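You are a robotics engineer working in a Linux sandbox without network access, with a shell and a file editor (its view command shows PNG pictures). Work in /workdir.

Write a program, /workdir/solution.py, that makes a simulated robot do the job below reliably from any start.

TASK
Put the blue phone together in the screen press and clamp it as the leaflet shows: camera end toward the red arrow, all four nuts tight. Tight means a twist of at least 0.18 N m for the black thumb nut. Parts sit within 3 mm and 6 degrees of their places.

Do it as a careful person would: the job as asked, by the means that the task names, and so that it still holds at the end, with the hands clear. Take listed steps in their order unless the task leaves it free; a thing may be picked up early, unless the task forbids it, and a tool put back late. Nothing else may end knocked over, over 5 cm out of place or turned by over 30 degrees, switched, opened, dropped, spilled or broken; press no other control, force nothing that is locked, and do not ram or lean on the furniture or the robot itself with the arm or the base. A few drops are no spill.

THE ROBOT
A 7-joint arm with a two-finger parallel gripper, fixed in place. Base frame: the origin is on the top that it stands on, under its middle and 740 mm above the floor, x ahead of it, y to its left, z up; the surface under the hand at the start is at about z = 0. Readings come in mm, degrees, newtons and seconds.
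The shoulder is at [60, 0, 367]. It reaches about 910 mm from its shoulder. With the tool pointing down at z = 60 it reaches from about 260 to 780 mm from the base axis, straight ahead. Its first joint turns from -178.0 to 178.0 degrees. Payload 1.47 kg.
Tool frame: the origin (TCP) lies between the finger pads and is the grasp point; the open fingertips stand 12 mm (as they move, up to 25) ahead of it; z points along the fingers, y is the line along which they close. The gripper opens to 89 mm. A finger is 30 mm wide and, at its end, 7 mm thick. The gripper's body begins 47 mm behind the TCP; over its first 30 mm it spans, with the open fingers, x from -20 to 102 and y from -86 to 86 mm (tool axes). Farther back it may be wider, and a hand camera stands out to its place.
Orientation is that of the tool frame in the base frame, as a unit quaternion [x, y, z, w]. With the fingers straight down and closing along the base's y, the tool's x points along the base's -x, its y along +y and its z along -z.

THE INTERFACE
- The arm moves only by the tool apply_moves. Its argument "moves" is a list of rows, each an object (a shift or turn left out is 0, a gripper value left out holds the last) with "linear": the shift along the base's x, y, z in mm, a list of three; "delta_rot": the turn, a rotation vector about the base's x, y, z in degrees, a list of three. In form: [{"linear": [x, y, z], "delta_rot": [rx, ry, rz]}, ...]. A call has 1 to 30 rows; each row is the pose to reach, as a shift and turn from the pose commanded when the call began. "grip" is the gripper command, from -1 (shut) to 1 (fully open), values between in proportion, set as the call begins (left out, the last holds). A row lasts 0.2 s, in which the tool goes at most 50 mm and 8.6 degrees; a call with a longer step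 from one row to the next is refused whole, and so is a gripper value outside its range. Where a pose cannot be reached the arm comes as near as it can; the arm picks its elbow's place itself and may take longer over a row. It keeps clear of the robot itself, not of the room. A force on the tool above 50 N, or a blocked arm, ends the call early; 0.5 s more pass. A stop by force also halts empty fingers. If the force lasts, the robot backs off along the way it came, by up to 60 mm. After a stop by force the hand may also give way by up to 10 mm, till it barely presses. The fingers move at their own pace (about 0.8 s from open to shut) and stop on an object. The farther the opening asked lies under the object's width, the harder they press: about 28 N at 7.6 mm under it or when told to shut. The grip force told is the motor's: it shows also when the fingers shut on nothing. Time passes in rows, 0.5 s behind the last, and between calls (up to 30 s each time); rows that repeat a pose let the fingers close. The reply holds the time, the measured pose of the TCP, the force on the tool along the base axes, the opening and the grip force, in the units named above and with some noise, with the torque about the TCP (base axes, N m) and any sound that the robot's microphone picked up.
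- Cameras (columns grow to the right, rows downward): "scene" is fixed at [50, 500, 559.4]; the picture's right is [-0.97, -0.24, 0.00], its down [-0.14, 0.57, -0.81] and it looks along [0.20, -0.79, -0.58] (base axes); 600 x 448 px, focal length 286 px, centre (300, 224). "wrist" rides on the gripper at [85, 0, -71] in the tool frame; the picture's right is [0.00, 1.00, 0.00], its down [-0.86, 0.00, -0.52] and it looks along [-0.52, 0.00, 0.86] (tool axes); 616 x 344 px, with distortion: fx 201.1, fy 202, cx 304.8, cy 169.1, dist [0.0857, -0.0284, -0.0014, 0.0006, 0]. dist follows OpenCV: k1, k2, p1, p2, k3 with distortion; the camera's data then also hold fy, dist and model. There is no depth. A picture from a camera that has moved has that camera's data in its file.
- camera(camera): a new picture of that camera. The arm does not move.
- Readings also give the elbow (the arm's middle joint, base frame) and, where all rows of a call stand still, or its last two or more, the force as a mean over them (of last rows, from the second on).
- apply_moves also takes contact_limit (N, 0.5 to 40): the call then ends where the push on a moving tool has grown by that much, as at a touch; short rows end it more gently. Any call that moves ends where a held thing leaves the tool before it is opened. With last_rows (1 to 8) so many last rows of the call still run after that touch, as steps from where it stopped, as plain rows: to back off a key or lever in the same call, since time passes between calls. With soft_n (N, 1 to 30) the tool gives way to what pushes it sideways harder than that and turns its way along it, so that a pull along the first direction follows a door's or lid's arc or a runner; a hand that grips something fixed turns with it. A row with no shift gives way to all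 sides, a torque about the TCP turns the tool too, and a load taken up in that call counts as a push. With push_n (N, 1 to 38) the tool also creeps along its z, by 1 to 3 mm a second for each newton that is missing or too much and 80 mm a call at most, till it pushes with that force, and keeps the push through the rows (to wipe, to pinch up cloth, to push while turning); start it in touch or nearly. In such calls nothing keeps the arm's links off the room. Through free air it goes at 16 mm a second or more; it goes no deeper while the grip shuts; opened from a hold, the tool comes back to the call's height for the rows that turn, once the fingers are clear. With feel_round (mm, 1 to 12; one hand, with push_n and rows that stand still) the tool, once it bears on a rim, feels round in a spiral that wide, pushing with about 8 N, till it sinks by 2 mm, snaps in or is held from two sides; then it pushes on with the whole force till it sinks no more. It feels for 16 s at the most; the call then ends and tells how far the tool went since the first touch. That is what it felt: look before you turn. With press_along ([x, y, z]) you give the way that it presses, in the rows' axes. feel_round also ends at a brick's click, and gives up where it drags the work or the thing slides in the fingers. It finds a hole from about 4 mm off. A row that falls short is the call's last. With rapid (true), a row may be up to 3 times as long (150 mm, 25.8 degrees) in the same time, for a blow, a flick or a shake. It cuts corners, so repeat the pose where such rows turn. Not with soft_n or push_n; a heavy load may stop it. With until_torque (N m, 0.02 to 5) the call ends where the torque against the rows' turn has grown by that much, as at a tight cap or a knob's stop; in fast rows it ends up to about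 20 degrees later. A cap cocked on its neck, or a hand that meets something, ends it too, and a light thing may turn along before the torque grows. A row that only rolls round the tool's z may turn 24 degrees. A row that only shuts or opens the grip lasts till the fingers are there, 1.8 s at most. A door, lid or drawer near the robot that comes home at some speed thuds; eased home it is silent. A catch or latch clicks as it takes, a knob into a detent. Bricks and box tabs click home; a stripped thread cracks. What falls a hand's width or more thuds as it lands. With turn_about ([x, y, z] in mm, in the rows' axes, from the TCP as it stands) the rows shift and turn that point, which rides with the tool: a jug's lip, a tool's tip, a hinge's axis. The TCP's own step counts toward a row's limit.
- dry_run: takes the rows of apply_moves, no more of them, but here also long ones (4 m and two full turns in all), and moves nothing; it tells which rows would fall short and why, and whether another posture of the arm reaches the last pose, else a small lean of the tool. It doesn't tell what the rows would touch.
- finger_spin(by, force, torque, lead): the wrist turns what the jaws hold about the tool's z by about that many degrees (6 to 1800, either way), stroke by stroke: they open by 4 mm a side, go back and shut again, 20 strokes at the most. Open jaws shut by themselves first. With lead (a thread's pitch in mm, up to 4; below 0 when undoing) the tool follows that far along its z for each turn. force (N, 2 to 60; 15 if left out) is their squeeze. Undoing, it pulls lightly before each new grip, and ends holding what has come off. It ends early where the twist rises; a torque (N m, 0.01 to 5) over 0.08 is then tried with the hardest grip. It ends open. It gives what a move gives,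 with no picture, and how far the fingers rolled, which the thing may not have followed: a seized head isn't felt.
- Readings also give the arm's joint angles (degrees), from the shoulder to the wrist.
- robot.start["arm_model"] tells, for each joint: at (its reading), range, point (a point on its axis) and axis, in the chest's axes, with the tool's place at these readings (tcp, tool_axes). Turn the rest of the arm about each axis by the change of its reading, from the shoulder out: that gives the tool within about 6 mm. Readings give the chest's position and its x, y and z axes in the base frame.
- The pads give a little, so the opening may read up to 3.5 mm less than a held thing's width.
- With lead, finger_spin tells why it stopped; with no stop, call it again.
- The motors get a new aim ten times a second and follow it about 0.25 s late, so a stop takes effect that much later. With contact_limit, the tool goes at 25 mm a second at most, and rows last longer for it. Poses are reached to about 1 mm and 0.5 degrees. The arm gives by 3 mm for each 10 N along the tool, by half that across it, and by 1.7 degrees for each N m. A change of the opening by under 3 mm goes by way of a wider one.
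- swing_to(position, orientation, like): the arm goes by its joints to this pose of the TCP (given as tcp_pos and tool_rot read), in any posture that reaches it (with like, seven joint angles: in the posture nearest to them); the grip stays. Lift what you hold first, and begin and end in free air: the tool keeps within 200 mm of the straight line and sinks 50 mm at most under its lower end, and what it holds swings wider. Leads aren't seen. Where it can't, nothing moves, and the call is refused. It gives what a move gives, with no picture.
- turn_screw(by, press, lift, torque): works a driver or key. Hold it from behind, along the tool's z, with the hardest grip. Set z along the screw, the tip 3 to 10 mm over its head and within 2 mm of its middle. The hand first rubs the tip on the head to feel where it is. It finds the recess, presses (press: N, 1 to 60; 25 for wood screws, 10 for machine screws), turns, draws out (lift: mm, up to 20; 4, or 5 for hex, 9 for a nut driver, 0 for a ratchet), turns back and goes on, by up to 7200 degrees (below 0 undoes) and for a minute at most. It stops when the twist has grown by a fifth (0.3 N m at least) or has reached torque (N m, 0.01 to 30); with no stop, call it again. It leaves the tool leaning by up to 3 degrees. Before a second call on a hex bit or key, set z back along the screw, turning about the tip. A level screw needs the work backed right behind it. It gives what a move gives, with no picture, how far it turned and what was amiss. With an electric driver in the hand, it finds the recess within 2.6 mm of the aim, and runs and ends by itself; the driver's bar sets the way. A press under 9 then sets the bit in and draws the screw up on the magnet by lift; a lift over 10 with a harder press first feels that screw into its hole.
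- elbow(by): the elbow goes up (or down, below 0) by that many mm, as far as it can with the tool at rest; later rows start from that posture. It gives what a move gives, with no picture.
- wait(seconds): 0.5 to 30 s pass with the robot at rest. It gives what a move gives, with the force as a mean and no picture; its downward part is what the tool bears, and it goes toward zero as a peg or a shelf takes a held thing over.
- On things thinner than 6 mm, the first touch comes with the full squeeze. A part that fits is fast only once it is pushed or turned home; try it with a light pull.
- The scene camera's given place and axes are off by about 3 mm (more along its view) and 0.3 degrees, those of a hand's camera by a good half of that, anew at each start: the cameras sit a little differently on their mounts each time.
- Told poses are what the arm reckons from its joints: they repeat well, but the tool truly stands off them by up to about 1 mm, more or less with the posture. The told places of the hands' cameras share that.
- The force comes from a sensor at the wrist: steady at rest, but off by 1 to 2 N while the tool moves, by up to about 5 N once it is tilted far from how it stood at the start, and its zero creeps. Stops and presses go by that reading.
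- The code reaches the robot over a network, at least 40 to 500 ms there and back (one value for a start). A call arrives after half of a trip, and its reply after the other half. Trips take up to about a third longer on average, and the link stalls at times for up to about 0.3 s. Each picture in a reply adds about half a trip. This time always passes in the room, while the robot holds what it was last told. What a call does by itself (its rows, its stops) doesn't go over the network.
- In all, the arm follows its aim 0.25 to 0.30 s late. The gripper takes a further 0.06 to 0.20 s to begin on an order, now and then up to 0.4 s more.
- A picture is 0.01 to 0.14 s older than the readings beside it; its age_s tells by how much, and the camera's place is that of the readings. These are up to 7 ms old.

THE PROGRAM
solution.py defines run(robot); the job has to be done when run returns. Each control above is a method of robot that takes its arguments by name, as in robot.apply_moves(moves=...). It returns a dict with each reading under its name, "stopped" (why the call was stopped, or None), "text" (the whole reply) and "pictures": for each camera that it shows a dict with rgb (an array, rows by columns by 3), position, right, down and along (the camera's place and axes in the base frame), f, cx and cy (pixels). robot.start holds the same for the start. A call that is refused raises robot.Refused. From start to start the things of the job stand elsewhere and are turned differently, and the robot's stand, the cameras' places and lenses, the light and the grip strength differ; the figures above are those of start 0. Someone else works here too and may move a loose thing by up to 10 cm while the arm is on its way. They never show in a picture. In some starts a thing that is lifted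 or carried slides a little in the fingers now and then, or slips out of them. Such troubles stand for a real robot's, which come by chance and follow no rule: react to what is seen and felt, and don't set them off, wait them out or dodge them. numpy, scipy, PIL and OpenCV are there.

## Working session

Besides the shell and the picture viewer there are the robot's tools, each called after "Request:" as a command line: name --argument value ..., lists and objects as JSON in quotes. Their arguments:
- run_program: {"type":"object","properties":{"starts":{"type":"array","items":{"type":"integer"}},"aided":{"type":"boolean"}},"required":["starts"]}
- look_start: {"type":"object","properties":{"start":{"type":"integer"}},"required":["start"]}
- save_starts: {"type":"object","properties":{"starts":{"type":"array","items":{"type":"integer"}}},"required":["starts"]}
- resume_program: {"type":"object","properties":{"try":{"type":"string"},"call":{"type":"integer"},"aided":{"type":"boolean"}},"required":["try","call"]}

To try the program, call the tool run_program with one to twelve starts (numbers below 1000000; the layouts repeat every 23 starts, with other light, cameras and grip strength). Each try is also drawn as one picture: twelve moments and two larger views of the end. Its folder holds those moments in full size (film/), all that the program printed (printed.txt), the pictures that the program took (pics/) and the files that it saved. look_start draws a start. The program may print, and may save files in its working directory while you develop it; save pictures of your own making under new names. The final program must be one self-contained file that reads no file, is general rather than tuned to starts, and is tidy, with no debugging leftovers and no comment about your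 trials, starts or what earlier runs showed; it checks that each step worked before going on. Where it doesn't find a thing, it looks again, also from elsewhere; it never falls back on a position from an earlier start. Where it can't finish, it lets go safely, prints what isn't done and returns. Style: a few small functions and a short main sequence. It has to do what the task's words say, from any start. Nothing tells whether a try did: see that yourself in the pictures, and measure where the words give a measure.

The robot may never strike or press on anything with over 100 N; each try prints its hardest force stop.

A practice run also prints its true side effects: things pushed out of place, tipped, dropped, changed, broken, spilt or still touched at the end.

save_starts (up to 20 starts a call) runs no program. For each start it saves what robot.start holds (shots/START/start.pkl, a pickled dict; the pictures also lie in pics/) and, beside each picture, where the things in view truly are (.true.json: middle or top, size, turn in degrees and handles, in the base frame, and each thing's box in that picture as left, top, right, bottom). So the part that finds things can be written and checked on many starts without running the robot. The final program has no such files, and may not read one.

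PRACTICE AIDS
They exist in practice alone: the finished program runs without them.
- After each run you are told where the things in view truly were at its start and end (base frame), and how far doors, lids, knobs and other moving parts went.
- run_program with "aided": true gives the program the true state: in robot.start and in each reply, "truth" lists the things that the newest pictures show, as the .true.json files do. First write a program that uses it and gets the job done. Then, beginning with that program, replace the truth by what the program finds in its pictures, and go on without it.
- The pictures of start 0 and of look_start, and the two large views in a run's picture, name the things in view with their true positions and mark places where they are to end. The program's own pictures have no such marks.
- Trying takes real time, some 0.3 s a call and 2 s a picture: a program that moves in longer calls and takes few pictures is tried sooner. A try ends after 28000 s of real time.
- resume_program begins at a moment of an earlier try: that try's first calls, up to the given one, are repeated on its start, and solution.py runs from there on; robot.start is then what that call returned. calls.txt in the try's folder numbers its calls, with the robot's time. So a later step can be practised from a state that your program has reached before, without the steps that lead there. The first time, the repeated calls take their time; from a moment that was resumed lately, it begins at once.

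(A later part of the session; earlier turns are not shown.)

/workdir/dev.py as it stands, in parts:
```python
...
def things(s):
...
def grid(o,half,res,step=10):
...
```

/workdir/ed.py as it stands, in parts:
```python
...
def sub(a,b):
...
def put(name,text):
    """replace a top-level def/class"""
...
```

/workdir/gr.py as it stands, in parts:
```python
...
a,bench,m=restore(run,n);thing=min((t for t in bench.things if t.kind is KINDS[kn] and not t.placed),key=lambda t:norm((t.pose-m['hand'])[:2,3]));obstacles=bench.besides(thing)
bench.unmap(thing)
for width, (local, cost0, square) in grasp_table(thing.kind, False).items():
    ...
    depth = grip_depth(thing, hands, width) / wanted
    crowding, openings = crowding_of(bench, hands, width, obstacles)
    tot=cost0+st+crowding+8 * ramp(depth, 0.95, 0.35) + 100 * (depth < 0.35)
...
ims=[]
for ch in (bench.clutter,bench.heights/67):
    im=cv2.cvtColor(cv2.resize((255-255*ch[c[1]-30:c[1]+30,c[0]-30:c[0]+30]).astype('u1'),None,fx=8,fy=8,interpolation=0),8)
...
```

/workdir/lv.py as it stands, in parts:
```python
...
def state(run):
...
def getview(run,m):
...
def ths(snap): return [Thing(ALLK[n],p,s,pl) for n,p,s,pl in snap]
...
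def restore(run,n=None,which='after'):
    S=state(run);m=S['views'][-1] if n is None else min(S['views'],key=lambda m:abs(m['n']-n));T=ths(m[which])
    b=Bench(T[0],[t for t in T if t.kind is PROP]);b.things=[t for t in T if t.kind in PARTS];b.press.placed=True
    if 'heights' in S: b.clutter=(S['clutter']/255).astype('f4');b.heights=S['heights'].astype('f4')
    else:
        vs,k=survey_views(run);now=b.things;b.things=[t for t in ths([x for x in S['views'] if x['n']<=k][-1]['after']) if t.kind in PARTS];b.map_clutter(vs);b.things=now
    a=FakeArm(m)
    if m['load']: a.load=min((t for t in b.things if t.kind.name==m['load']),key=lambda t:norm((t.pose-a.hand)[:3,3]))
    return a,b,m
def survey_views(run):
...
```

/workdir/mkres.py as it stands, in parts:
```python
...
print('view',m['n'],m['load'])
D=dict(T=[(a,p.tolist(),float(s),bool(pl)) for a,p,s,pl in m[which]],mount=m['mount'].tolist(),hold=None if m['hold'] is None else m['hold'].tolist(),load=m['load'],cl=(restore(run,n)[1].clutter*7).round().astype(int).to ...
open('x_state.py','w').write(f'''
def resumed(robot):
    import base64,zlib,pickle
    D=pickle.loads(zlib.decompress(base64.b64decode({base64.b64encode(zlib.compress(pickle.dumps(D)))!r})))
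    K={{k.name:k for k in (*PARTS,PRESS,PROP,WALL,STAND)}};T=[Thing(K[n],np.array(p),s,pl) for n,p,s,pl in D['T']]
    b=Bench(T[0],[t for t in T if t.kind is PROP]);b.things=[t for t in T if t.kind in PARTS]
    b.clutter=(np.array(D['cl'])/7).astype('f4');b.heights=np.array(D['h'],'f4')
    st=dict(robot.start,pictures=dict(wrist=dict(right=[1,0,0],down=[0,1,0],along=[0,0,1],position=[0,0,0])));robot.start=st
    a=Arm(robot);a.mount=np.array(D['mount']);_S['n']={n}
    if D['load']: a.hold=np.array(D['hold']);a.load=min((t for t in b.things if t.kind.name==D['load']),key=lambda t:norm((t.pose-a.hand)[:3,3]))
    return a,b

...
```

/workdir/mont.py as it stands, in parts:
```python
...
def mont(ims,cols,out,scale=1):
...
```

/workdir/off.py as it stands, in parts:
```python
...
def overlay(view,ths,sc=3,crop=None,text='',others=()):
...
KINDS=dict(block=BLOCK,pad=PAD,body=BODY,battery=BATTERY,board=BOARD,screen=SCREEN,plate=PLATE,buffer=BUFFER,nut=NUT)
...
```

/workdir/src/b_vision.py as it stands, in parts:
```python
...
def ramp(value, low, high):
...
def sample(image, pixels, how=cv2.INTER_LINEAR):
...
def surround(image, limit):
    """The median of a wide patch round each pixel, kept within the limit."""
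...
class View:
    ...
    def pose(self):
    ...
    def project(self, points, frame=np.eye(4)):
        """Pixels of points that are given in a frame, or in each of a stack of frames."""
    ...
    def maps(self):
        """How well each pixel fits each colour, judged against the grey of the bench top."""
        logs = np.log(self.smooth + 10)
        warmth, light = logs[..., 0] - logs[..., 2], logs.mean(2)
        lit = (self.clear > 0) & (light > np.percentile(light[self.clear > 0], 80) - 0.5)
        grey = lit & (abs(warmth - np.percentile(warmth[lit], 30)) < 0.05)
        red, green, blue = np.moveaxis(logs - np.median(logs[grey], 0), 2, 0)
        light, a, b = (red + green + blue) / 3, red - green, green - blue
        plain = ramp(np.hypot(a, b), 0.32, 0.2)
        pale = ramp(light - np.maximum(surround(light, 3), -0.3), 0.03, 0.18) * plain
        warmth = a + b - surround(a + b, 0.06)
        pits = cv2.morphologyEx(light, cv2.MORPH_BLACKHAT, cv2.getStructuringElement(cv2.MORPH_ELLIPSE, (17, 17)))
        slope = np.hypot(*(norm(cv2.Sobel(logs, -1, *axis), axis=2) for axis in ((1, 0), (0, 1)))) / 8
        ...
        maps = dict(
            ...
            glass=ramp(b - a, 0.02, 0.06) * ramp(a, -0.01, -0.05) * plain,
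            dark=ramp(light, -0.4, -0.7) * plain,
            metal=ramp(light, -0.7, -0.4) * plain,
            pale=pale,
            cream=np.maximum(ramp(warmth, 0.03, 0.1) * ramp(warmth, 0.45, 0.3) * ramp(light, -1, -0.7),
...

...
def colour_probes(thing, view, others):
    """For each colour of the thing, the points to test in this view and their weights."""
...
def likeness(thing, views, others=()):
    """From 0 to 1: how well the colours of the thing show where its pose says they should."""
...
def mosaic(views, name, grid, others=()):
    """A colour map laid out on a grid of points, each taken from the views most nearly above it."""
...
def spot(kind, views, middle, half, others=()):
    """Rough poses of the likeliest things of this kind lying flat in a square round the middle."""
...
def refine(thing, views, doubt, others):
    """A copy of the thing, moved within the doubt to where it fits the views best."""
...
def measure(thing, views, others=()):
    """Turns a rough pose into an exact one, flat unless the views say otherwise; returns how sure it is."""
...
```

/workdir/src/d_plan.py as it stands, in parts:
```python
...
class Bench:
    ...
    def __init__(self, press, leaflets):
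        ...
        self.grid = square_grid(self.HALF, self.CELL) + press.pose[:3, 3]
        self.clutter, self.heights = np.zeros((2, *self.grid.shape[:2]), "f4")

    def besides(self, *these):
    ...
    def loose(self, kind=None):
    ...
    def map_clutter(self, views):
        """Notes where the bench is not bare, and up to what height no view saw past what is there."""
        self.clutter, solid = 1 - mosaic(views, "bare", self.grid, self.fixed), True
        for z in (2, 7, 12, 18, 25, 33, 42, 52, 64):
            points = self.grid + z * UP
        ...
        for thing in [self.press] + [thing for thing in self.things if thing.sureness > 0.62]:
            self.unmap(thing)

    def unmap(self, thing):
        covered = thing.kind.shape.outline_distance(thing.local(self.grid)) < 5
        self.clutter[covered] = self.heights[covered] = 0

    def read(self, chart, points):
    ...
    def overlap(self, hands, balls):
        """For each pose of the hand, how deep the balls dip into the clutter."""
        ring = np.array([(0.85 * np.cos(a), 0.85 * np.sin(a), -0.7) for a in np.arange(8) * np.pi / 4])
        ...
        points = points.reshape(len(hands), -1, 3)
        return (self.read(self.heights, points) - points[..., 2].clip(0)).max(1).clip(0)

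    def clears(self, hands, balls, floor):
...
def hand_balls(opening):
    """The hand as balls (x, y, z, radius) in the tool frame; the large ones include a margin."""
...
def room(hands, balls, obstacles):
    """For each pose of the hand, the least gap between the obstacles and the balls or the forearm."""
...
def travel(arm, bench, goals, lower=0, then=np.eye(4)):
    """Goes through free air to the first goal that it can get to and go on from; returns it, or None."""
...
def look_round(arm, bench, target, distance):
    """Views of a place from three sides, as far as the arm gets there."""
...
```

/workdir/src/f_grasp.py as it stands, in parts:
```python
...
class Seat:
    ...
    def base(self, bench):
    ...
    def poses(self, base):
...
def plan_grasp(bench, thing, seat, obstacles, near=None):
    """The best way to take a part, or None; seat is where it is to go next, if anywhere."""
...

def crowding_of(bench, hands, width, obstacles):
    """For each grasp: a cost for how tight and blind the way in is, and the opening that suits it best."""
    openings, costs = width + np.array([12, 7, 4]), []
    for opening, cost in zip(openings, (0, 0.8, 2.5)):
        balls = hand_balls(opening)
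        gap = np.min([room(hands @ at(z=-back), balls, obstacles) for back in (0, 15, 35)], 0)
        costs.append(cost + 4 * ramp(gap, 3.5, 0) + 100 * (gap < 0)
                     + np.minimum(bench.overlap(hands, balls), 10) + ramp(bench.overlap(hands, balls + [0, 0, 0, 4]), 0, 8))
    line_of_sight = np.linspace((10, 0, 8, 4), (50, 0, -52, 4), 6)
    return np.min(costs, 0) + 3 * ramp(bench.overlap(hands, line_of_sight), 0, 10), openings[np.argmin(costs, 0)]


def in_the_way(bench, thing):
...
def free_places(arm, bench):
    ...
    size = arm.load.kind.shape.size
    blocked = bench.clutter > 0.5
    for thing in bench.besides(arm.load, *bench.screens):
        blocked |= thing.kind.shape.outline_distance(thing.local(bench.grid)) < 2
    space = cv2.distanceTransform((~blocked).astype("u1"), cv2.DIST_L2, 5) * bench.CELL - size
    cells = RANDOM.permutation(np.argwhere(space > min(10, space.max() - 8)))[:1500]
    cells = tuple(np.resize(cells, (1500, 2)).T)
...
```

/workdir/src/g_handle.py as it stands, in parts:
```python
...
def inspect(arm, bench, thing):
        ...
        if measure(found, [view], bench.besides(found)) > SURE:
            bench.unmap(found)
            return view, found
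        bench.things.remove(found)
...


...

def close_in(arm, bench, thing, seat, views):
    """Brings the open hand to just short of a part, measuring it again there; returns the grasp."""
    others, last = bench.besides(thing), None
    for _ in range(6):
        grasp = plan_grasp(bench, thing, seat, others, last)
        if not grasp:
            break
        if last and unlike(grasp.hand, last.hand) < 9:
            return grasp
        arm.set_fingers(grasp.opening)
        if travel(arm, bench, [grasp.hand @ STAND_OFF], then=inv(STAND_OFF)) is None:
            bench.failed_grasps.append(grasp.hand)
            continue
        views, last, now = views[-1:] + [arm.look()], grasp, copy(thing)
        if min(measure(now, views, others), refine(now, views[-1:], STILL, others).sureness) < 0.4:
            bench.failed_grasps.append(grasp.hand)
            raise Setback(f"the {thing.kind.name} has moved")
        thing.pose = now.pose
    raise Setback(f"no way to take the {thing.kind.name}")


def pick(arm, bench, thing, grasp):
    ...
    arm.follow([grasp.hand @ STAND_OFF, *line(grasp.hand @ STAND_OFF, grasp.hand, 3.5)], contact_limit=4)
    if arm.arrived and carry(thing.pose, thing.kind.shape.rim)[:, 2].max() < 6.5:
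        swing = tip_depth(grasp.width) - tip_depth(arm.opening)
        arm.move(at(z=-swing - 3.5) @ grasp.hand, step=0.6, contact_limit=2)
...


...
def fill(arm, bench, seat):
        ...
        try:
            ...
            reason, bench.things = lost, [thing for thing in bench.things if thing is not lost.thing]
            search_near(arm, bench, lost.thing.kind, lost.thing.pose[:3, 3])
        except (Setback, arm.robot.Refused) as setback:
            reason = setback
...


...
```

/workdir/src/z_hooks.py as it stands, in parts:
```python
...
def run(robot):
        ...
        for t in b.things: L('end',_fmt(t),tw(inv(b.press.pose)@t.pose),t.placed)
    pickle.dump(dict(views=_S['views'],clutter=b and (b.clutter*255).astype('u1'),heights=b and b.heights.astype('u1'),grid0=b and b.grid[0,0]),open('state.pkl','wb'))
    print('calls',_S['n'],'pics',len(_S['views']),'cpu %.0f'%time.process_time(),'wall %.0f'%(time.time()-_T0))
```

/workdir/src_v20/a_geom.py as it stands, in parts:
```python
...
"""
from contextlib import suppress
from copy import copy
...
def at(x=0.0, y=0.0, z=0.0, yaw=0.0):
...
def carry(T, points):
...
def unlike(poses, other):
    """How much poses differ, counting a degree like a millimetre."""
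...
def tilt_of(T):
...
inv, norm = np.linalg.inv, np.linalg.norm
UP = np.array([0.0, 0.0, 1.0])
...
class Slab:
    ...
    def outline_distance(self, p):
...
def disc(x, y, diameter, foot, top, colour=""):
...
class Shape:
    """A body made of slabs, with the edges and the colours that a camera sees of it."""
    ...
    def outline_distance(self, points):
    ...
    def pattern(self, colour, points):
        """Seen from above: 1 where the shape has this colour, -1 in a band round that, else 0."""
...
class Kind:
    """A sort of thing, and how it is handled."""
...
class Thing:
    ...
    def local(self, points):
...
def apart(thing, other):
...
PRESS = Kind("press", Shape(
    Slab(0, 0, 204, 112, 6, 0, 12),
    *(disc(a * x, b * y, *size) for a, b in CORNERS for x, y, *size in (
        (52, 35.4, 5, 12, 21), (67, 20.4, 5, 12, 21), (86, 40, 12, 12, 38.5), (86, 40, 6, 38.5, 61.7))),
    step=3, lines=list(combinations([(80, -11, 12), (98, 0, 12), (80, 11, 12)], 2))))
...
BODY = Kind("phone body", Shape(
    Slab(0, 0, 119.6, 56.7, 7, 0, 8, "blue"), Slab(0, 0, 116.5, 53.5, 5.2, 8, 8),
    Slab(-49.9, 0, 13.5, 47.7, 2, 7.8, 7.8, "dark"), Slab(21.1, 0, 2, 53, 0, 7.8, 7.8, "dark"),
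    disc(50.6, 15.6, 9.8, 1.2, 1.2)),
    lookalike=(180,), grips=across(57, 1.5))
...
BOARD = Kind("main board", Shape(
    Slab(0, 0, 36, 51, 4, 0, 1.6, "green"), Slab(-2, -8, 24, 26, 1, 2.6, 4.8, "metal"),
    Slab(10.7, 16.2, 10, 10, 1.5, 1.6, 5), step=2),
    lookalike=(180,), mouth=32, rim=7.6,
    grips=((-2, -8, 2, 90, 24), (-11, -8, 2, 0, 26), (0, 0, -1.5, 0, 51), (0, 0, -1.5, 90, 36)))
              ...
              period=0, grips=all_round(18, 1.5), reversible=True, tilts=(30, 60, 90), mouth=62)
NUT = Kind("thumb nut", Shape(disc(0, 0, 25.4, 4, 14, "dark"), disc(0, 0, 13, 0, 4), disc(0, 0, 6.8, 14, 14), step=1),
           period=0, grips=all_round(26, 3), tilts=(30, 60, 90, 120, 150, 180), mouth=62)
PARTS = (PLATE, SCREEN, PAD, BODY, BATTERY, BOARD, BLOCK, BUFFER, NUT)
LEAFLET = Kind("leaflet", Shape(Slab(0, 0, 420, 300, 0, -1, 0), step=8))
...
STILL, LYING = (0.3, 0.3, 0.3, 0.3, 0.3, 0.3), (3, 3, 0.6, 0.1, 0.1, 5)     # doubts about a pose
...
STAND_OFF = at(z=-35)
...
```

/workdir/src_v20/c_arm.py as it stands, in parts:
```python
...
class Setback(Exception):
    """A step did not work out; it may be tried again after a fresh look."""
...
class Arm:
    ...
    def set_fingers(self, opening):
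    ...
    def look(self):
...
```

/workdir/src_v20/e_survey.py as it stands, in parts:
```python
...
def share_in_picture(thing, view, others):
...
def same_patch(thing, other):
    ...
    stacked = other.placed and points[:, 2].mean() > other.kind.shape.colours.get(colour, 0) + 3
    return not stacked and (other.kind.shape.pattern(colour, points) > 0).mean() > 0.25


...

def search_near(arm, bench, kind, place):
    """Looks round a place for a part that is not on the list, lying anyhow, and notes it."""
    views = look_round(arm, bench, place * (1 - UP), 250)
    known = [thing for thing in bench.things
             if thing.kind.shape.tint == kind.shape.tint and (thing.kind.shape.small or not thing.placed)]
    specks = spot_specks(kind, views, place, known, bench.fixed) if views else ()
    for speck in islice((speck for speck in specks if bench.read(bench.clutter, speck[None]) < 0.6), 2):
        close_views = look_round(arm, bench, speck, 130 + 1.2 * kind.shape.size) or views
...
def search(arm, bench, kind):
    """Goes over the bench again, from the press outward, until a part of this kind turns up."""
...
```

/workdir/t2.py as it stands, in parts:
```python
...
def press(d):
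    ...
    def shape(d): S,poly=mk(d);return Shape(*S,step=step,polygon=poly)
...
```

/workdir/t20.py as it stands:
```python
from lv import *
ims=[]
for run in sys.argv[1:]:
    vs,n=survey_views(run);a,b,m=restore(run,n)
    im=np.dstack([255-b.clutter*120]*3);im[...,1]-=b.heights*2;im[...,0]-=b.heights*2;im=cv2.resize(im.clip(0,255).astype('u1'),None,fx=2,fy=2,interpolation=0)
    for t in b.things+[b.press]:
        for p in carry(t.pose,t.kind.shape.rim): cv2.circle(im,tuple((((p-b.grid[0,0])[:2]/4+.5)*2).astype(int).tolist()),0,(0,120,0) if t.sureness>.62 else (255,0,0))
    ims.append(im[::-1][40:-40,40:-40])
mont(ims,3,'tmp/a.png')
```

View /workdir/tmp/a.png

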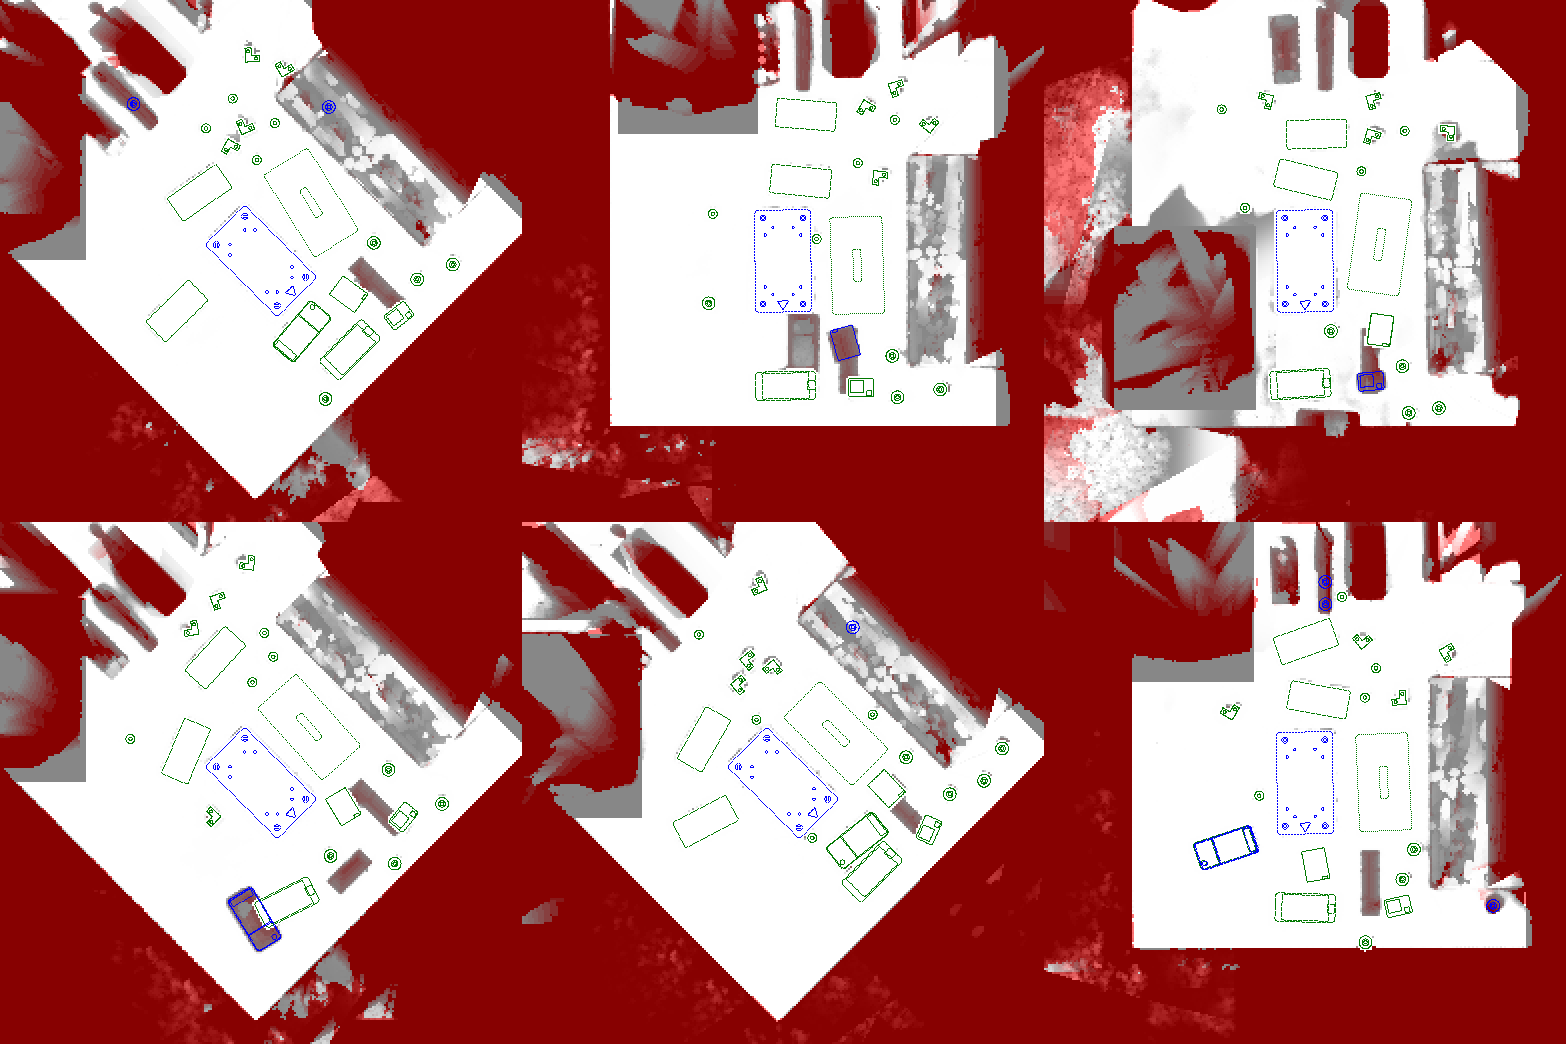

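```bash
cd /workdir && python3 - <<'E'
from ed import *
sub('''        """For each pose of the hand, how deep the balls dip into the clutter."""''','''        """For each pose of the hand, about how many of the balls dip into the clutter."""''')
sub('''        return (self.read(self.heights, points) - points[..., 2].clip(0)).max(1).clip(0)
''','''        return ramp(self.read(self.heights, points) - points[..., 2].clip(0), 0, 10).sum(1) / len(ring)
''')
put('crowding_of','''
def crowding_of(bench, hands, width, obstacles):
    """For each grasp: a cost for how tight and blind the way in is, and the opening that suits it best."""
    openings, costs = width + np.array([12, 7, 4]), []
    for opening, cost in zip(openings, (0, 0.8, 2.5)):
        balls = hand_balls(opening)
        gap = np.min([room(hands @ at(z=-back), balls, obstacles) for back in (0, 15, 35)], 0)
        overlap = bench.overlap(hands, balls) + bench.overlap(hands, balls + [0, 0, 0, 4]) / 20
        costs.append(cost + 4 * ramp(gap, 3.5, 0) + 100 * (gap < 0) + 4 * np.sqrt(overlap))
    line_of_sight = np.linspace((10, 0, 8, 4), (50, 0, -52, 4), 6)
    return np.min(costs, 0) + 3 * ramp(bench.overlap(hands, line_of_sight), 0, 1), openings[np.argmin(costs, 0)]
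''')
sub('''        self.clutter, self.heights = np.zeros((2, *self.grid.shape[:2]), "f4")
''','''        self.bare, self.heights = np.zeros(self.grid.shape[:2], bool), np.zeros(self.grid.shape[:2], "f4")
''')
sub('''        """Notes where the bench is not bare, and up to what height no view saw past what is there."""
        self.clutter, solid = 1 - mosaic(views, "bare", self.grid, self.fixed), True
''','''        """Notes where the bench is bare, and elsewhere up to what height no view saw past what is there."""
        bare = cv2.erode((mosaic(views, "bare", self.grid, self.fixed) > 0.5).astype("u1"), np.ones((3, 3)))
        patches = cv2.connectedComponents(bare | self.covered_by(self.press, 20))[1]
        self.bare, solid = patches == patches[len(patches) // 2, len(patches) // 2], True
''')
sub('''    def unmap(self, thing):
        covered = thing.kind.shape.outline_distance(thing.local(self.grid)) < 5
        self.clutter[covered] = self.heights[covered] = 0
''','''    def covered_by(self, thing, margin=5):
        return thing.kind.shape.outline_distance(thing.local(self.grid)) < margin
''')
sub("            self.unmap(thing)\n","            self.heights[self.covered_by(thing)] = 0\n")
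sub("            bench.unmap(found)\n","            bench.heights[bench.covered_by(found) & (tilt_of(found.pose) < 30)] = 0\n")
sub('''    blocked = bench.clutter > 0.5
    for thing in bench.besides(arm.load, *bench.screens):
        blocked |= thing.kind.shape.outline_distance(thing.local(bench.grid)) < 2
    space = cv2.distanceTransform((~blocked).astype("u1"), cv2.DIST_L2, 5) * bench.CELL - size
''','''    covered = np.any([bench.covered_by(thing) for thing in bench.besides(arm.load, *bench.screens)], 0)
    space = cv2.distanceTransform((bench.bare & ~covered).astype("u1"), cv2.DIST_L2, 5) * bench.CELL - size
''')
sub("if bench.read(bench.clutter, speck[None]) < 0.6)","if bench.read(bench.heights, speck[None]) < max(3, speck[2] - 3))")
E
sed -i "s/bench.unmap(thing)/bench.heights[bench.covered_by(thing)]=0/; s/(bench.clutter,/(1.0-bench.bare,/" gr.py
sed -i "s/b.clutter=(S\['clutter'\]\/255).astype('f4');/b.bare=S['bare'];/" lv.py
sed -i "s/clutter=b and (b.clutter\*255).astype('u1')/bare=b and b.bare/" src/z_hooks.py
sed -i "s/cl=(restore(run,n)\[1\].clutter\*7).round().astype(int)/cl=restore(run,n)[1].bare.astype(int)/; s/b.clutter=(np.array(D\['cl'\])\/7).astype('f4')/b.bare=np.array(D['cl'])>0/" mkres.py
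sed -i "s/255-b.clutter\*120/135+b.bare*120./" t20.py
grep -n "clutter\|bulky" src/*.py | cut -c1-140; N=6 python3 gr.py 020_start11 706 buffer; python3 gr.py 020_start5 477 board | grep -v 'tot 1[0-9][0-9]'; python3 t20.py 020_start{0,3,11}
```

```text
src/d_plan.py:36:    def map_clutter(self, views):
src/d_plan.py:57:        """For each pose of the hand, about how many of the balls dip into the clutter."""
src/d_plan.py:64:        """For each pose of the hand, whether it keeps above that floor and well above the clutter."""
src/e_survey.py:74:    """Looks over the whole bench and notes the parts and the clutter on it."""
src/e_survey.py:80:    bench.map_clutter(views)
width 18 wanted 5.5 1500 square 145
   tot 5.3 base 0.2 strain 0.0 depth 1.00 crowd 5.1 op 30 elev 90 st 206 [319.  19.  26.] yaw 15
   tot 5.4 base 0.4 strain 0.0 depth 1.00 crowd 5.0 op 30 elev 86 st 217 [317.  19.  27.] yaw 15
   tot 5.6 base 0.0 strain 0.0 depth 1.00 crowd 5.6 op 30 elev 90 st 203 [315.  18.  26.] yaw 15
   tot 6.9 base 0.4 strain 0.0 depth 1.00 crowd 6.5 op 30 elev 86 st 189 [314.  18.  27.] yaw 15
   tot 6.9 base 0.2 strain 0.0 depth 1.00 crowd 6.7 op 30 elev 90 st 206 [319.  20.  26.] yaw 30
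   tot 7.0 base 0.2 strain 3.1 depth 1.00 crowd 3.7 op 30 elev 90 st 206 [319.  20.  26.] yaw -150
width 24 wanted 1.5 76 square 0
width 26 wanted 1.5 115 square 0
   tot 5.2 base 2.3 strain 0.0 depth 0.73 crowd 0.0 op 38 elev 64 st 631 [ 772. -216.   38.] yaw -31
   tot 5.6 base 2.7 strain 0.0 depth 0.73 crowd 0.0 op 38 elev 61 st 617 [ 771. -215.   39.] yaw -30
   tot 6.0 base 3.1 strain 0.0 depth 0.73 crowd 0.0 op 38 elev 58 st 605 [ 769. -214.   39.] yaw -28
width 51 wanted 1.5 97 square 0
width 36 wanted 1.5 69 square 0
   tot 10.2 base 7.1 strain 0.2 depth 1.00 crowd 2.8 op 48 elev 58 st 635 [ 774. -222.   32.] yaw -121
   tot 10.2 base 7.1 strain 0.2 depth 1.00 crowd 2.8 op 48 elev 58 st 635 [ 774. -222.   32.] yaw 59
   tot 11.2 base 5.9 strain 0.5 depth 2.00 crowd 4.8 op 43 elev 70 st 638 [ 775. -222.   30.] yaw -123
```

View /workdir/tmp/a.png

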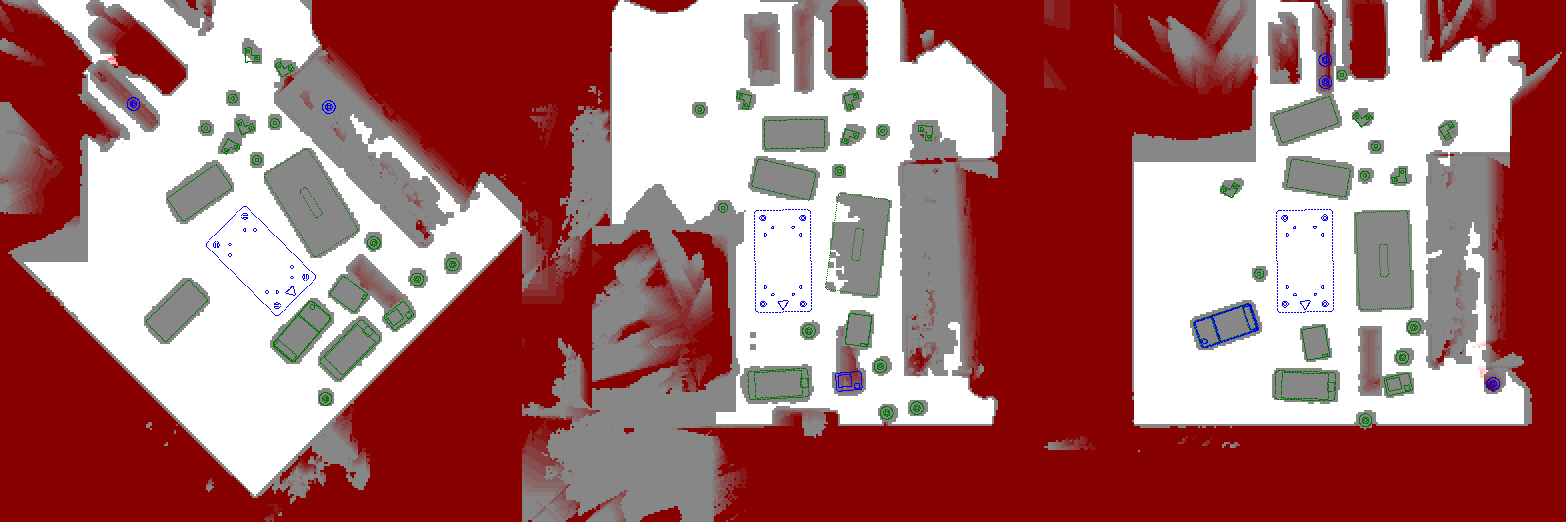

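```bash
cd /workdir && python3 - <<'E'
from ed import *
sub("            self.heights[self.covered_by(thing)] = 0\n",'''            self.unmap(thing)

    def unmap(self, thing):
        """Takes a recognised thing out of the clutter; under one that lies flat the bench is bare."""
        self.heights[self.covered_by(thing)] = 0
        if thing.pose[2, 3] < 1.5 and tilt_of(thing.pose) < 2:
            self.bare |= self.covered_by(thing, 14) & (self.heights == 0)
''')
sub("            bench.heights[bench.covered_by(found) & (tilt_of(found.pose) < 30)] = 0\n","            bench.unmap(found)\n")
E
cat > t20.py <<'E'
from lv import *
ims=[]
for run,n,kn in (('020_start7',668,'nut'),('020_start11',987,'nut'),('020_start11',991,'nut'),('020_start11',760,'nut')):
    a,b,m=restore(run,n,'before');v=getview(run,m);t=min(b.loose(KINDS[kn]),key=lambda t:norm((t.pose-m['hand'])[:2,3]));o=b.besides(t)
    s=measure(t,[v],o);l=likeness(t,[v],o);print(run,m['n'],'s %.2f like %.2f edges %.2f share %.2f'%(s,l,s*s/max(l,.01),share_in_picture(t,v,b.screens)),'eye',b.press.local(v.eye).round())
    u=tuple(map(float,v.project(carry(t.pose,(0,0,10)))))
    ims+=[overlay(v,[t],4,360,str(n)),cv2.resize(cv2.cvtColor(cv2.getRectSubPix((v.maps['dark']*255).astype('u1'),(90,90),u),8),(360,360))]
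for run in ('020_start2','020_start11','020_start5','020_start0'):
    vs,n=survey_views(run);tr=[t for m in state(run)['views'] if m['n']<=n for t in m['truth'] or [] if 'phone body' in t['name']][0]
    t0=Thing(BODY,at(*tr['centre'][:2],0,tr['yaw']));out=[]
    for v in sorted(vs,key=lambda v:norm((v.eye-t0.pose[:3,3])[:2]))[:5]:
        t=copy(t0);s=measure(t,[v]);sp=[round(apart(x,t0)) for x in spot(BODY,[v],t0.pose[:3,3],100)]
        out.append('s%.2f sh%.2f %s %s'%(s,share_in_picture(t,v,[]),[(c[0],round(float(sample(v.maps[c],v.project(p,t.pose))@w),2)) for c,p,w in colour_probes(t,v,[])],sp))
        if len(out)==1 and len(ims)<12:
            u=tuple(map(float,v.project(carry(t.pose,(0,0,5)))));ims+=[overlay(v,[],3)[max(0,int(u[1]*3)-180):,max(0,int(u[0]*3)-180):][:360,:360],cv2.resize(cv2.getRectSubPix((np.dstack([v.maps['blue'],0*v.clear,v.maps['dark']])*255).astype('u1'),(120,120),u),(360,360))]
    print(run,*out,sep='\n   ')
mont([cv2.resize(i,(360,360)) for i in ims],4,'tmp/a.png')
E
python3 t20.py
```

```text
020_start7 668 s 0.51 like 0.49 edges 0.54 share 1.00 eye [274. 318. 165.]
020_start11 987 s 0.74 like 0.77 edges 0.71 share 1.00 eye [220. 288. 172.]
020_start11 991 s 0.47 like 0.35 edges 0.64 share 1.00 eye [238. 316. 186.]
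020_start11 760 s 0.42 like 0.54 edges 0.33 share 0.97 eye [-414.  151.  135.]
020_start2
   s0.50 sh1.00 [('b', 0.64), ('d', 0.4)] [3, 62, 60]
   s0.53 sh1.00 [('b', 0.63), ('d', 0.37)] [3, 54, 39]
   s0.34 sh0.99 [('b', 0.31), ('d', 0.2)] [48, 15, 74]
   s0.00 sh0.00 [] [170, 219]
   s0.40 sh0.95 [('b', 0.36), ('d', 0.35)] [39, 89, 36]
020_start11
   s0.69 sh1.00 [('b', 0.65), ('d', 0.81)] [0, 101, 44]
   s0.76 sh0.48 [('b', 0.87), ('d', 0.76)] [0, 43, 98]
   s0.75 sh1.00 [('b', 0.69), ('d', 0.95)] [0, 98, 43]
   s0.65 sh1.00 [('b', 0.6), ('d', 0.64)] [3, 101, 47]
   s0.70 sh1.00 [('b', 0.55), ('d', 0.86)] [3, 70, 46]
020_start5
   s0.49 sh1.00 [('b', 0.45), ('d', 0.57)] [0, 87, 221]
   s0.55 sh1.00 [('b', 0.6), ('d', 0.67)] [0, 98, 43]
   s0.52 sh1.00 [('b', 0.35), ('d', 0.65)] [3, 223, 94]
   s0.54 sh1.00 [('b', 0.39), ('d', 0.69)] [0, 225, 89]
   s0.54 sh1.00 [('b', 0.51), ('d', 0.59)] [3, 47, 102]
020_start0
   s0.67 sh1.00 [('b', 0.71), ('d', 0.84)] [0, 45, 51]
   s0.64 sh1.00 [('b', 0.77), ('d', 0.69)] [0, 42, 45]
   s0.67 sh1.00 [('b', 0.57), ('d', 0.83)] [0, 81, 42]
   s0.82 sh0.28 [('b', 0.92), ('d', 0.89)] [4]
   s0.63 sh0.84 [('b', 0.68), ('d', 0.64)] [0, 45, 45]
```

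View /workdir/tmp/a.png

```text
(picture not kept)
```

```bash
cd /workdir && cat > t21.py <<'E'
from lv import *
import re
T,F=[],[]
for run in ('020_start0','020_start2','020_start7','020_start11','020_start3','020_start5'):
    V=state(run)['views'];s=open(f'runs/{run}/log.txt').read();end=int(re.search(r'\[(\d+)\] < survey',s)[1])
    ns=[int(n) for n in re.findall(r'\[(\d+)\] [<!] (?:inspect|misfit|close_in).*nut',s)][:14]
    for m in V:
        if not(m['n'] in ns or (end-75<m['n']<=end and m['k']%2)): continue
        v=getview(run,m);tr=[t for x in V if abs(x['n']-m['n'])<(200 if m['n']<=end else 1) for t in x['truth'] or [] if 'thumb nut' in t['name']]
        A=ths(m['before']);seen=[]
        for t in A+ths(m['after']):
            if t.kind is NUT and norm((t.pose[:3,3]-v.eye)[:2])<150 and all(apart(t,x)>5 for x in seen):
                o=[x for x in A if x.kind is not NUT and x.kind is not PRESS];seen.append(copy(t))
                if share_in_picture(t,v,o)<.9: continue
                ok=any(norm(np.array(x['centre'][:2])-t.pose[:2,3])<4 for x in tr);(T if ok else F).append((round(float(measure(t,[v],o)),2),run[9:],m['n']))
print('true',len(T),np.percentile([t[0] for t in T],[5,25,50]).round(2),sorted(T)[:8]);print('false',sorted(F)[::-1][:12])
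E
python3 t21.py; python3 - <<'E'
from ed import *
sub('''NUT = Kind("thumb nut", Shape(disc(0, 0, 25.4, 4, 14, "dark"), disc(0, 0, 13, 0, 4), disc(0, 0, 6.8, 14, 14), step=1),
           period=0,''','''NUT = Kind("thumb nut", Shape(
    disc(0, 0, 25.4, 4, 14, "black"), disc(0, 0, 13, 0, 4), disc(0, 0, 6.8, 14, 14), step=1, tint="dark"),
    period=0,''')
sub('''        pale = ramp(light - np.maximum(surround(light, 3), -0.3), 0.03, 0.18) * plain
''','''        shade = surround(light, 3)
        pale = ramp(light - np.maximum(shade, -0.3), 0.03, 0.18) * plain
''')
sub('''            metal=ramp(''','''            black=ramp(light - cv2.blur(shade.clip(-0.7, 0), (61, 61)), -0.33, -0.58) * plain,
            metal=ramp(''')
sub('''    return not stacked and (other.kind.shape.pattern(colour, points) > 0).mean() > 0.25
''','''    claimed = max((other.kind.shape.pattern(c, points) > 0).mean() for c in (colour, thing.kind.shape.tint))
    return claimed > 0.25 and not stacked
''')
E
python3 t21.py
```

```text
true 47 [0.56 0.71 0.79] [(0.47, '11', 991), (0.51, '7', 668), (0.54, '7', 625), (0.59, '3', 89), (0.66, '2', 1110), (0.67, '11', 879), (0.67, '11', 964), (0.68, '2', 1008)]
false [(0.93, '2', 1055), (0.93, '0', 715), (0.92, '7', 643), (0.91, '3', 110), (0.91, '0', 759), (0.91, '0', 669), (0.9, '0', 747), (0.89, '11', 926), (0.88, '2', 1036), (0.88, '11', 956), (0.86, '0', 744), (0.86, '0', 693)]
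true 47 [0.66 0.76 0.78] [(0.52, '7', 643), (0.63, '0', 715), (0.65, '11', 991), (0.69, '3', 89), (0.71, '7', 668), (0.72, '7', 625), (0.72, '7', 625), (0.73, '11', 983)]
false [(0.94, '0', 747), (0.93, '3', 110), (0.93, '2', 1055), (0.93, '0', 715), (0.92, '7', 643), (0.92, '2', 1116), (0.92, '0', 759), (0.91, '0', 669), (0.89, '11', 926), (0.88, '2', 1036), (0.88, '11', 956), (0.88, '0', 752)]
```

```bash
cd /workdir && python3 - <<'E'
from ed import *
sub('''            dark=ramp(light, -0.4, -0.7) * plain,
            black=ramp(light - cv2.blur(shade.clip(-0.7, 0), (61, 61)), -0.33, -0.58) * plain,
''','''            dark=dark,
            black=0.35 * dark + 0.65 * ramp(light - cv2.blur(shade.clip(-0.7, 0), (61, 61)), -0.33, -0.58) * plain,
''')
sub('''        shade = surround(light, 3)
''','''        dark, shade = ramp(light, -0.4, -0.7) * plain, surround(light, 3)
''')
put('close_in','''
def close_in(arm, bench, thing, seat, views):
    """Brings the open hand to just short of a part, measuring it again there; returns the grasp."""
    others, last = bench.besides(thing), None
    for _ in range(6):
        grasp = plan_grasp(bench, thing, seat, others, last)
        if not grasp:
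            break
        if last and unlike(grasp.hand, last.hand) < 9:
            return grasp
        with bench.trying(grasp):
            arm.set_fingers(grasp.opening)
            if travel(arm, bench, [grasp.hand @ STAND_OFF], then=inv(STAND_OFF)) is None:
                bench.failed_grasps.append(grasp.hand)
                continue
            views, last, now = views[-1:] + [arm.look()], grasp, copy(thing)
            if min(measure(now, views, others), refine(now, views[-1:], STILL, others).sureness) < 0.4:
                raise Setback(f"the {thing.kind.name} has moved")
        thing.pose = now.pose
    raise Setback(f"no way to take the {thing.kind.name}")
''')
sub('''    def map_clutter(self, views):''','''    @contextmanager
    def trying(self, grasp):
        """Remembers a grasp that leads to a setback, so that another is chosen next."""
        try:
            yield
        except Setback:
            self.failed_grasps.append(grasp.hand)
            raise

    def map_clutter(self, views):''')
sub("from contextlib import suppress","from contextlib import contextmanager, suppress")
sub('''    if arm.arrived and carry(thing.pose, thing.kind.shape.rim)[:, 2].max() < 6.5:
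''','''    on_top = thing.kind is BOARD and grasp.width < 30
    if arm.arrived and (on_top or carry(thing.pose, thing.kind.shape.rim)[:, 2].max() < 6.5):
''')
sub('''def search_near(arm, bench, kind, place):
    """Looks round a place for a part that is not on the list, lying anyhow, and notes it."""
    views = look_round(arm, bench, place * (1 - UP), 250)
''','''def search_near(arm, bench, kind, place, guesses=()):
    """Looks round a place for a part that is not on the list, at a guessed pose or lying anyhow, and notes it."""
    views = look_round(arm, bench, place * (1 - UP), 250)
    for thing in (Thing(kind, guess) for guess in guesses if views):
        if measure(thing, views, bench.besides()) > 0.62:
            return bench.things.append(thing)
''')
sub('''            search_near(arm, bench, lost.thing.kind, lost.thing.pose[:3, 3])
''','''            may_drop_in = lost.thing.kind is seat.kind and not seat.kind.shape.small
            search_near(arm, bench, lost.thing.kind, lost.thing.pose[:3, 3], seat.poses(seat.base(bench))[:may_drop_in])
''')
E
python3 t21.py | head -1; ./lg.sh 020_start2 160 172 170; ./lg.sh 020_start2 705 735 190; ./lg.sh 020_start2 752 760 190
```

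```text
true 47 [0.65 0.74 0.78] [(0.58, '7', 643), (0.6, '11', 991), (0.65, '0', 715), (0.65, '7', 668), (0.66, '3', 89), (0.66, '7', 625), (0.71, '2', 1110), (0.71, '7', 625)]
[160] mv 26 {} 203.3 [399.2,-97.7,138.8] F [-0.3,-0.5,0.3] op 88.7 0.1 j57 -12 12 
[161] mv 5 {'cl': 6} 207.1 [419.5,-104.3,61.1] F [-0.1,-0.3,0.5] op 88.7 0.0 j57 -11 13 
[162] look (478.6,-125.8,153.3 y-108.6 t164.3)
[162] < inspect [ block(482.5,-129.4,-0.2 y-128.2 t0.0)s0.86] block(482.5,-129.8,-0.1 y-129.1 t0.0)s0.79
[163] mv 3 {'grip': -0.1} 211.7 [419.4,-104.3,61.2] F [-0.1,-0.3,0.4] op 39.5 0.1 j57 -11 13 
[165] mv 20 {} 216.5 [481.0,-131.2,79.8] F [-0.2,0.0,0.3] op 39.5 0.1 j57 21 95 
[166] mv 1 {'cl': 6} 217.7 [480.7,-130.6,65.0] F [-0.2,-0.1,0.3] op 39.5 0.0 j57 22 94 
[167] look (427.1,-196.6,137.3 y142.1 t148.9)
[167] < close_in {hand=(481.3,-130.9,30.7 y-128.3 t180.0) width=28 opening=40 direct=True cost=0.01} block(482.5,-129.3,-0.1 y-128.3 t0.0)s0.86
[168] mv 12 {'cl': 4} 221.3 [480.9,-130.8,30.9] F [0.0,-0.2,0.1] op 39.5 0.0 j57 26 91 
[169] mv 3 {'grip': -0.6} 222.9 [480.9,-130.8,30.9] F [-0.1,-0.2,0.3] op 17.7 0.1 j57 26 91 
[170] mv 3 {'grip': -0.1} 224.6 [480.9,-130.8,30.9] F [-0.1,-0.3,0.3] op 39.5 0.1 j57 26 91 
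[171] mv 2 {} 225.6 [479.8,-130.3,65.5] F [0.1,-0.3,-0.3] op 39.5 0.0 j57 23 93 
[171] ! pick Setback('the fingers missed the corner block')
[705] look (263.2,-122.6,204.0 y156.0 t162.8)
[705] < inspect [ pad(236.7,-113.1,-0.4 y175.5 t0.0)s0.98] pad(234.9,-113.0,-1.8 y-4.6 t0.6)s0.91
[706] mv 3 {'grip': 0.55} 1064.7 [284.7,-61.7,113.0] F [0.3,0.4,0.3] op 68.8 0.0 j57 -22 125 
[708] mv 21 {} 1069.7 [235.1,-111.9,72.2] F [0.5,0.3,0.4] op 68.8 0.1 j57 -25 -11 
[709] mv 1 {'cl': 6} 1070.9 [236.3,-112.7,57.4] F [0.5,0.2,0.5] op 68.8 0.1 j57 -25 -10 
[710] look (321.0,-120.3,129.7 y-94.5 t148.9)
[710] < close_in {hand=(236.1,-113.3,22.4 y-4.6 t180.0) width=57 opening=69 direct=True cost=0.26} pad(236.1,-113.3,-0.5 y175.4 t0.0)s0.98
[711] mv 12 {'cl': 4} 1074.4 [235.5,-112.9,23.6] F [0.6,0.3,0.8] op 68.8 0.5 j57 -24 -9 row 12: touch
[712] mv 3 {'grip': 0.06} 1076.8 [235.4,-112.7,24.6] F [0.4,0.2,0.5] op 56.8 25.6 j57 -24 -9 
[713] mv 3 {'cl': 12} 1077.5 [235.1,-112.6,24.4] F [0.2,0.0,0.4] op 56.8 25.4 j57 -24 -9 row 1: touch
[714] mv 3 {'grip': 0.55} 1079.2 [235.2,-112.7,24.4] F [0.5,0.2,0.4] op 69.2 0.0 j57 -24 -9 
[715] mv 2 {} 1080.2 [236.2,-114.1,57.1] F [0.3,0.5,0.3] op 69.2 0.1 j57 -30 -8 
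[715] ! pick Setback('the fingers missed the press pad')
[717] mv 13 {} 1084.2 [211.3,-177.6,120.9] F [0.4,0.1,0.1] op 69.2 0.2 j57 4 -106 
[719] look (269.5,-130.7,203.7 y-41.7 t156.1)
[719] < inspect [ pad(236.3,-113.0,-0.4 y175.4 t0.0)s0.99] pad(235.9,-112.9,-0.7 y175.4 t0.5)s0.98
[720] mv 3 {'grip': 0.55} 1089.8 [211.3,-177.5,120.8] F [0.5,0.1,0.2] op 68.8 0.1 j57 4 -106 
[722] mv 14 {} 1094.1 [264.0,-115.5,73.0] F [0.3,0.3,0.4] op 68.8 0.2 j57 6 -29 
[723] mv 1 {'cl': 6} 1095.3 [264.5,-116.3,58.4] F [0.4,0.2,0.3] op 68.8 0.1 j57 9 -32 
[724] look (349.2,-124.5,130.6 y-94.2 t148.9)
[724] < close_in {hand=(264.0,-115.2,22.4 y-4.6 t180.0) width=57 opening=69 direct=True cost=1.54} pad(236.1,-112.9,-0.6 y175.4 t0.0)s0.99
[725] mv 12 {'cl': 4} 1098.6 [263.6,-115.8,22.9] F [0.5,0.4,0.3] op 68.8 0.1 j57 8 -31 
[726] mv 3 {'grip': 0.06} 1100.2 [263.7,-115.9,23.2] F [0.8,-0.3,0.5] op 57.2 25.7 j57 8 -31 
[727] mv 3 {'cl': 12} 1101.4 [263.6,-115.7,36.8] F [0.5,0.2,-0.1] op 57.2 24.8 j57 8 -31 
[727] < pick None pad(235.9,-113.5,13.0 y175.6 t0.2)s0.99
[729] mv 24 {} 1107.2 [189.8,-434.4,117.6] F [0.5,0.3,0.0] op 56.8 25.6 j57 20 1 
[730] mv 3 {'cl': 6} 1109.8 [190.8,-433.9,67.4] F [0.5,0.1,0.0] op 56.8 25.3 j57 26 -3 
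[731] look (189.3,-519.3,139.3 y-179.7 t148.6)
[731] ! aim_at_seat Setback('the press pad has slid in the fingers')
[731] ! insert Setback('the press pad has slid in the fingers')
[731] > put_aside 
[733] mv 14 {} 1113.7 [-29.1,-427.9,49.6] F [0.5,0.3,-0.1] op 56.8 25.2 j57 19 -66 
[734] mv 11 {'cl': 3} 1116.7 [-29.3,-428.8,27.2] F [0.2,0.4,0.9] op 56.8 25.0 j57 20 -68 row 11: touch
[735] mv 3 {'grip': 0.55} 1118.3 [-28.6,-427.7,27.1] F [0.5,0.2,0.4] op 69.2 0.0 j57 20 -68 
[752] mv 2 {} 1143.8 [-45.9,-406.0,22.7] F [0.3,0.1,0.3] op 68.8 0.0 j57 30 100 
[753] mv 2 {} 1144.8 [-45.9,-406.1,22.7] F [0.4,0.1,0.3] op 68.8 0.1 j57 30 100 
[754] mv 3 {'grip': 0.06} 1146.4 [-46.0,-406.5,22.7] F [0.0,0.0,0.9] op 56.8 25.5 j57 30 100 
[755] mv 3 {'cl': 12} 1147.6 [-45.8,-405.5,35.9] F [0.5,0.1,-0.4] op 56.8 25.1 j57 28 101 
[755] < pick None pad(-45.9,-405.5,12.8 y132.1 t0.3)s0.98
[757] mv 30 {} 1154.5 [190.6,-404.4,81.1] F [0.5,0.0,0.0] op 56.8 25.6 j57 -8 24 
[758] mv 1 {'cl': 6} 1155.7 [190.8,-404.3,66.1] F [0.4,0.3,0.2] op 56.8 25.0 j57 -9 25 
[759] look (188.7,-489.0,138.8 y179.8 t149.2)
[759] ! aim_at_seat Setback('the press pad has slid in the fingers')
[759] ! insert Setback('the press pad has slid in the fingers')
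[759] > put_aside 
```

```bash
cd /workdir && python3 tr.py 020_start2 pad 731 759; grep -H "slid in" runs/020*/log.txt | grep aim_at | cut -c1-120;  ./lg.sh 020_start2 760 800 150 | grep -e hold -e true -e misfit -e '!'; W=before SC=2 H=130,110 python3 mv.py 20s2:731:305,170 20s2:759:305,170
```

```text
731 mine [ 190.2 -403.9   15.5] yaw -90 tilt 0 z 11.5..19.5 s0.93 true [([190.0, -404.0, 16.0], 90.0, 0, [12.0, 20.0]), ([190.0, -406.0, 46.0], -90.0, 3, [38.0, 53.0])]
759 mine [ 190.2 -403.9   15.5] yaw -90 tilt 0 z 11.5..19.5 s0.93 true [([190.0, -404.0, 16.0], 90.0, 0, [12.0, 20.0]), ([191.0, -404.0, 43.0], 90.0, 0, [39.0, 48.0])]
runs/020_start2/log.txt:[731] ! aim_at_seat Setback('the press pad has slid in the fingers')
runs/020_start2/log.txt:[759] ! aim_at_seat Setback('the press pad has slid in the fingers')
runs/020_start5/log.txt:[321] ! aim_at_seat Setback('the phone body has slid in the fingers')
[780] hold (-0.3,-0.0,22.9 y180.0 t180.0) change [-0. 0.1 0.2 0. 0. 0.1]
[780] true [190.0,-404.0,16.0] 90.0 0 [12.0,20.0] mine (190.8,-405.2,42.8 y90.0 t0.1)
[780] true [191.0,-405.0,47.0] 90.0 0 [43.0,52.0] mine (190.8,-405.2,42.8 y90.0 t0.1)
[789] < misfit 0.38 pad(191.0,-405.6,29.6 y90.2 t0.0)s0.94
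[800] ! pick Lost('the press plate slipped out of the fingers')
```

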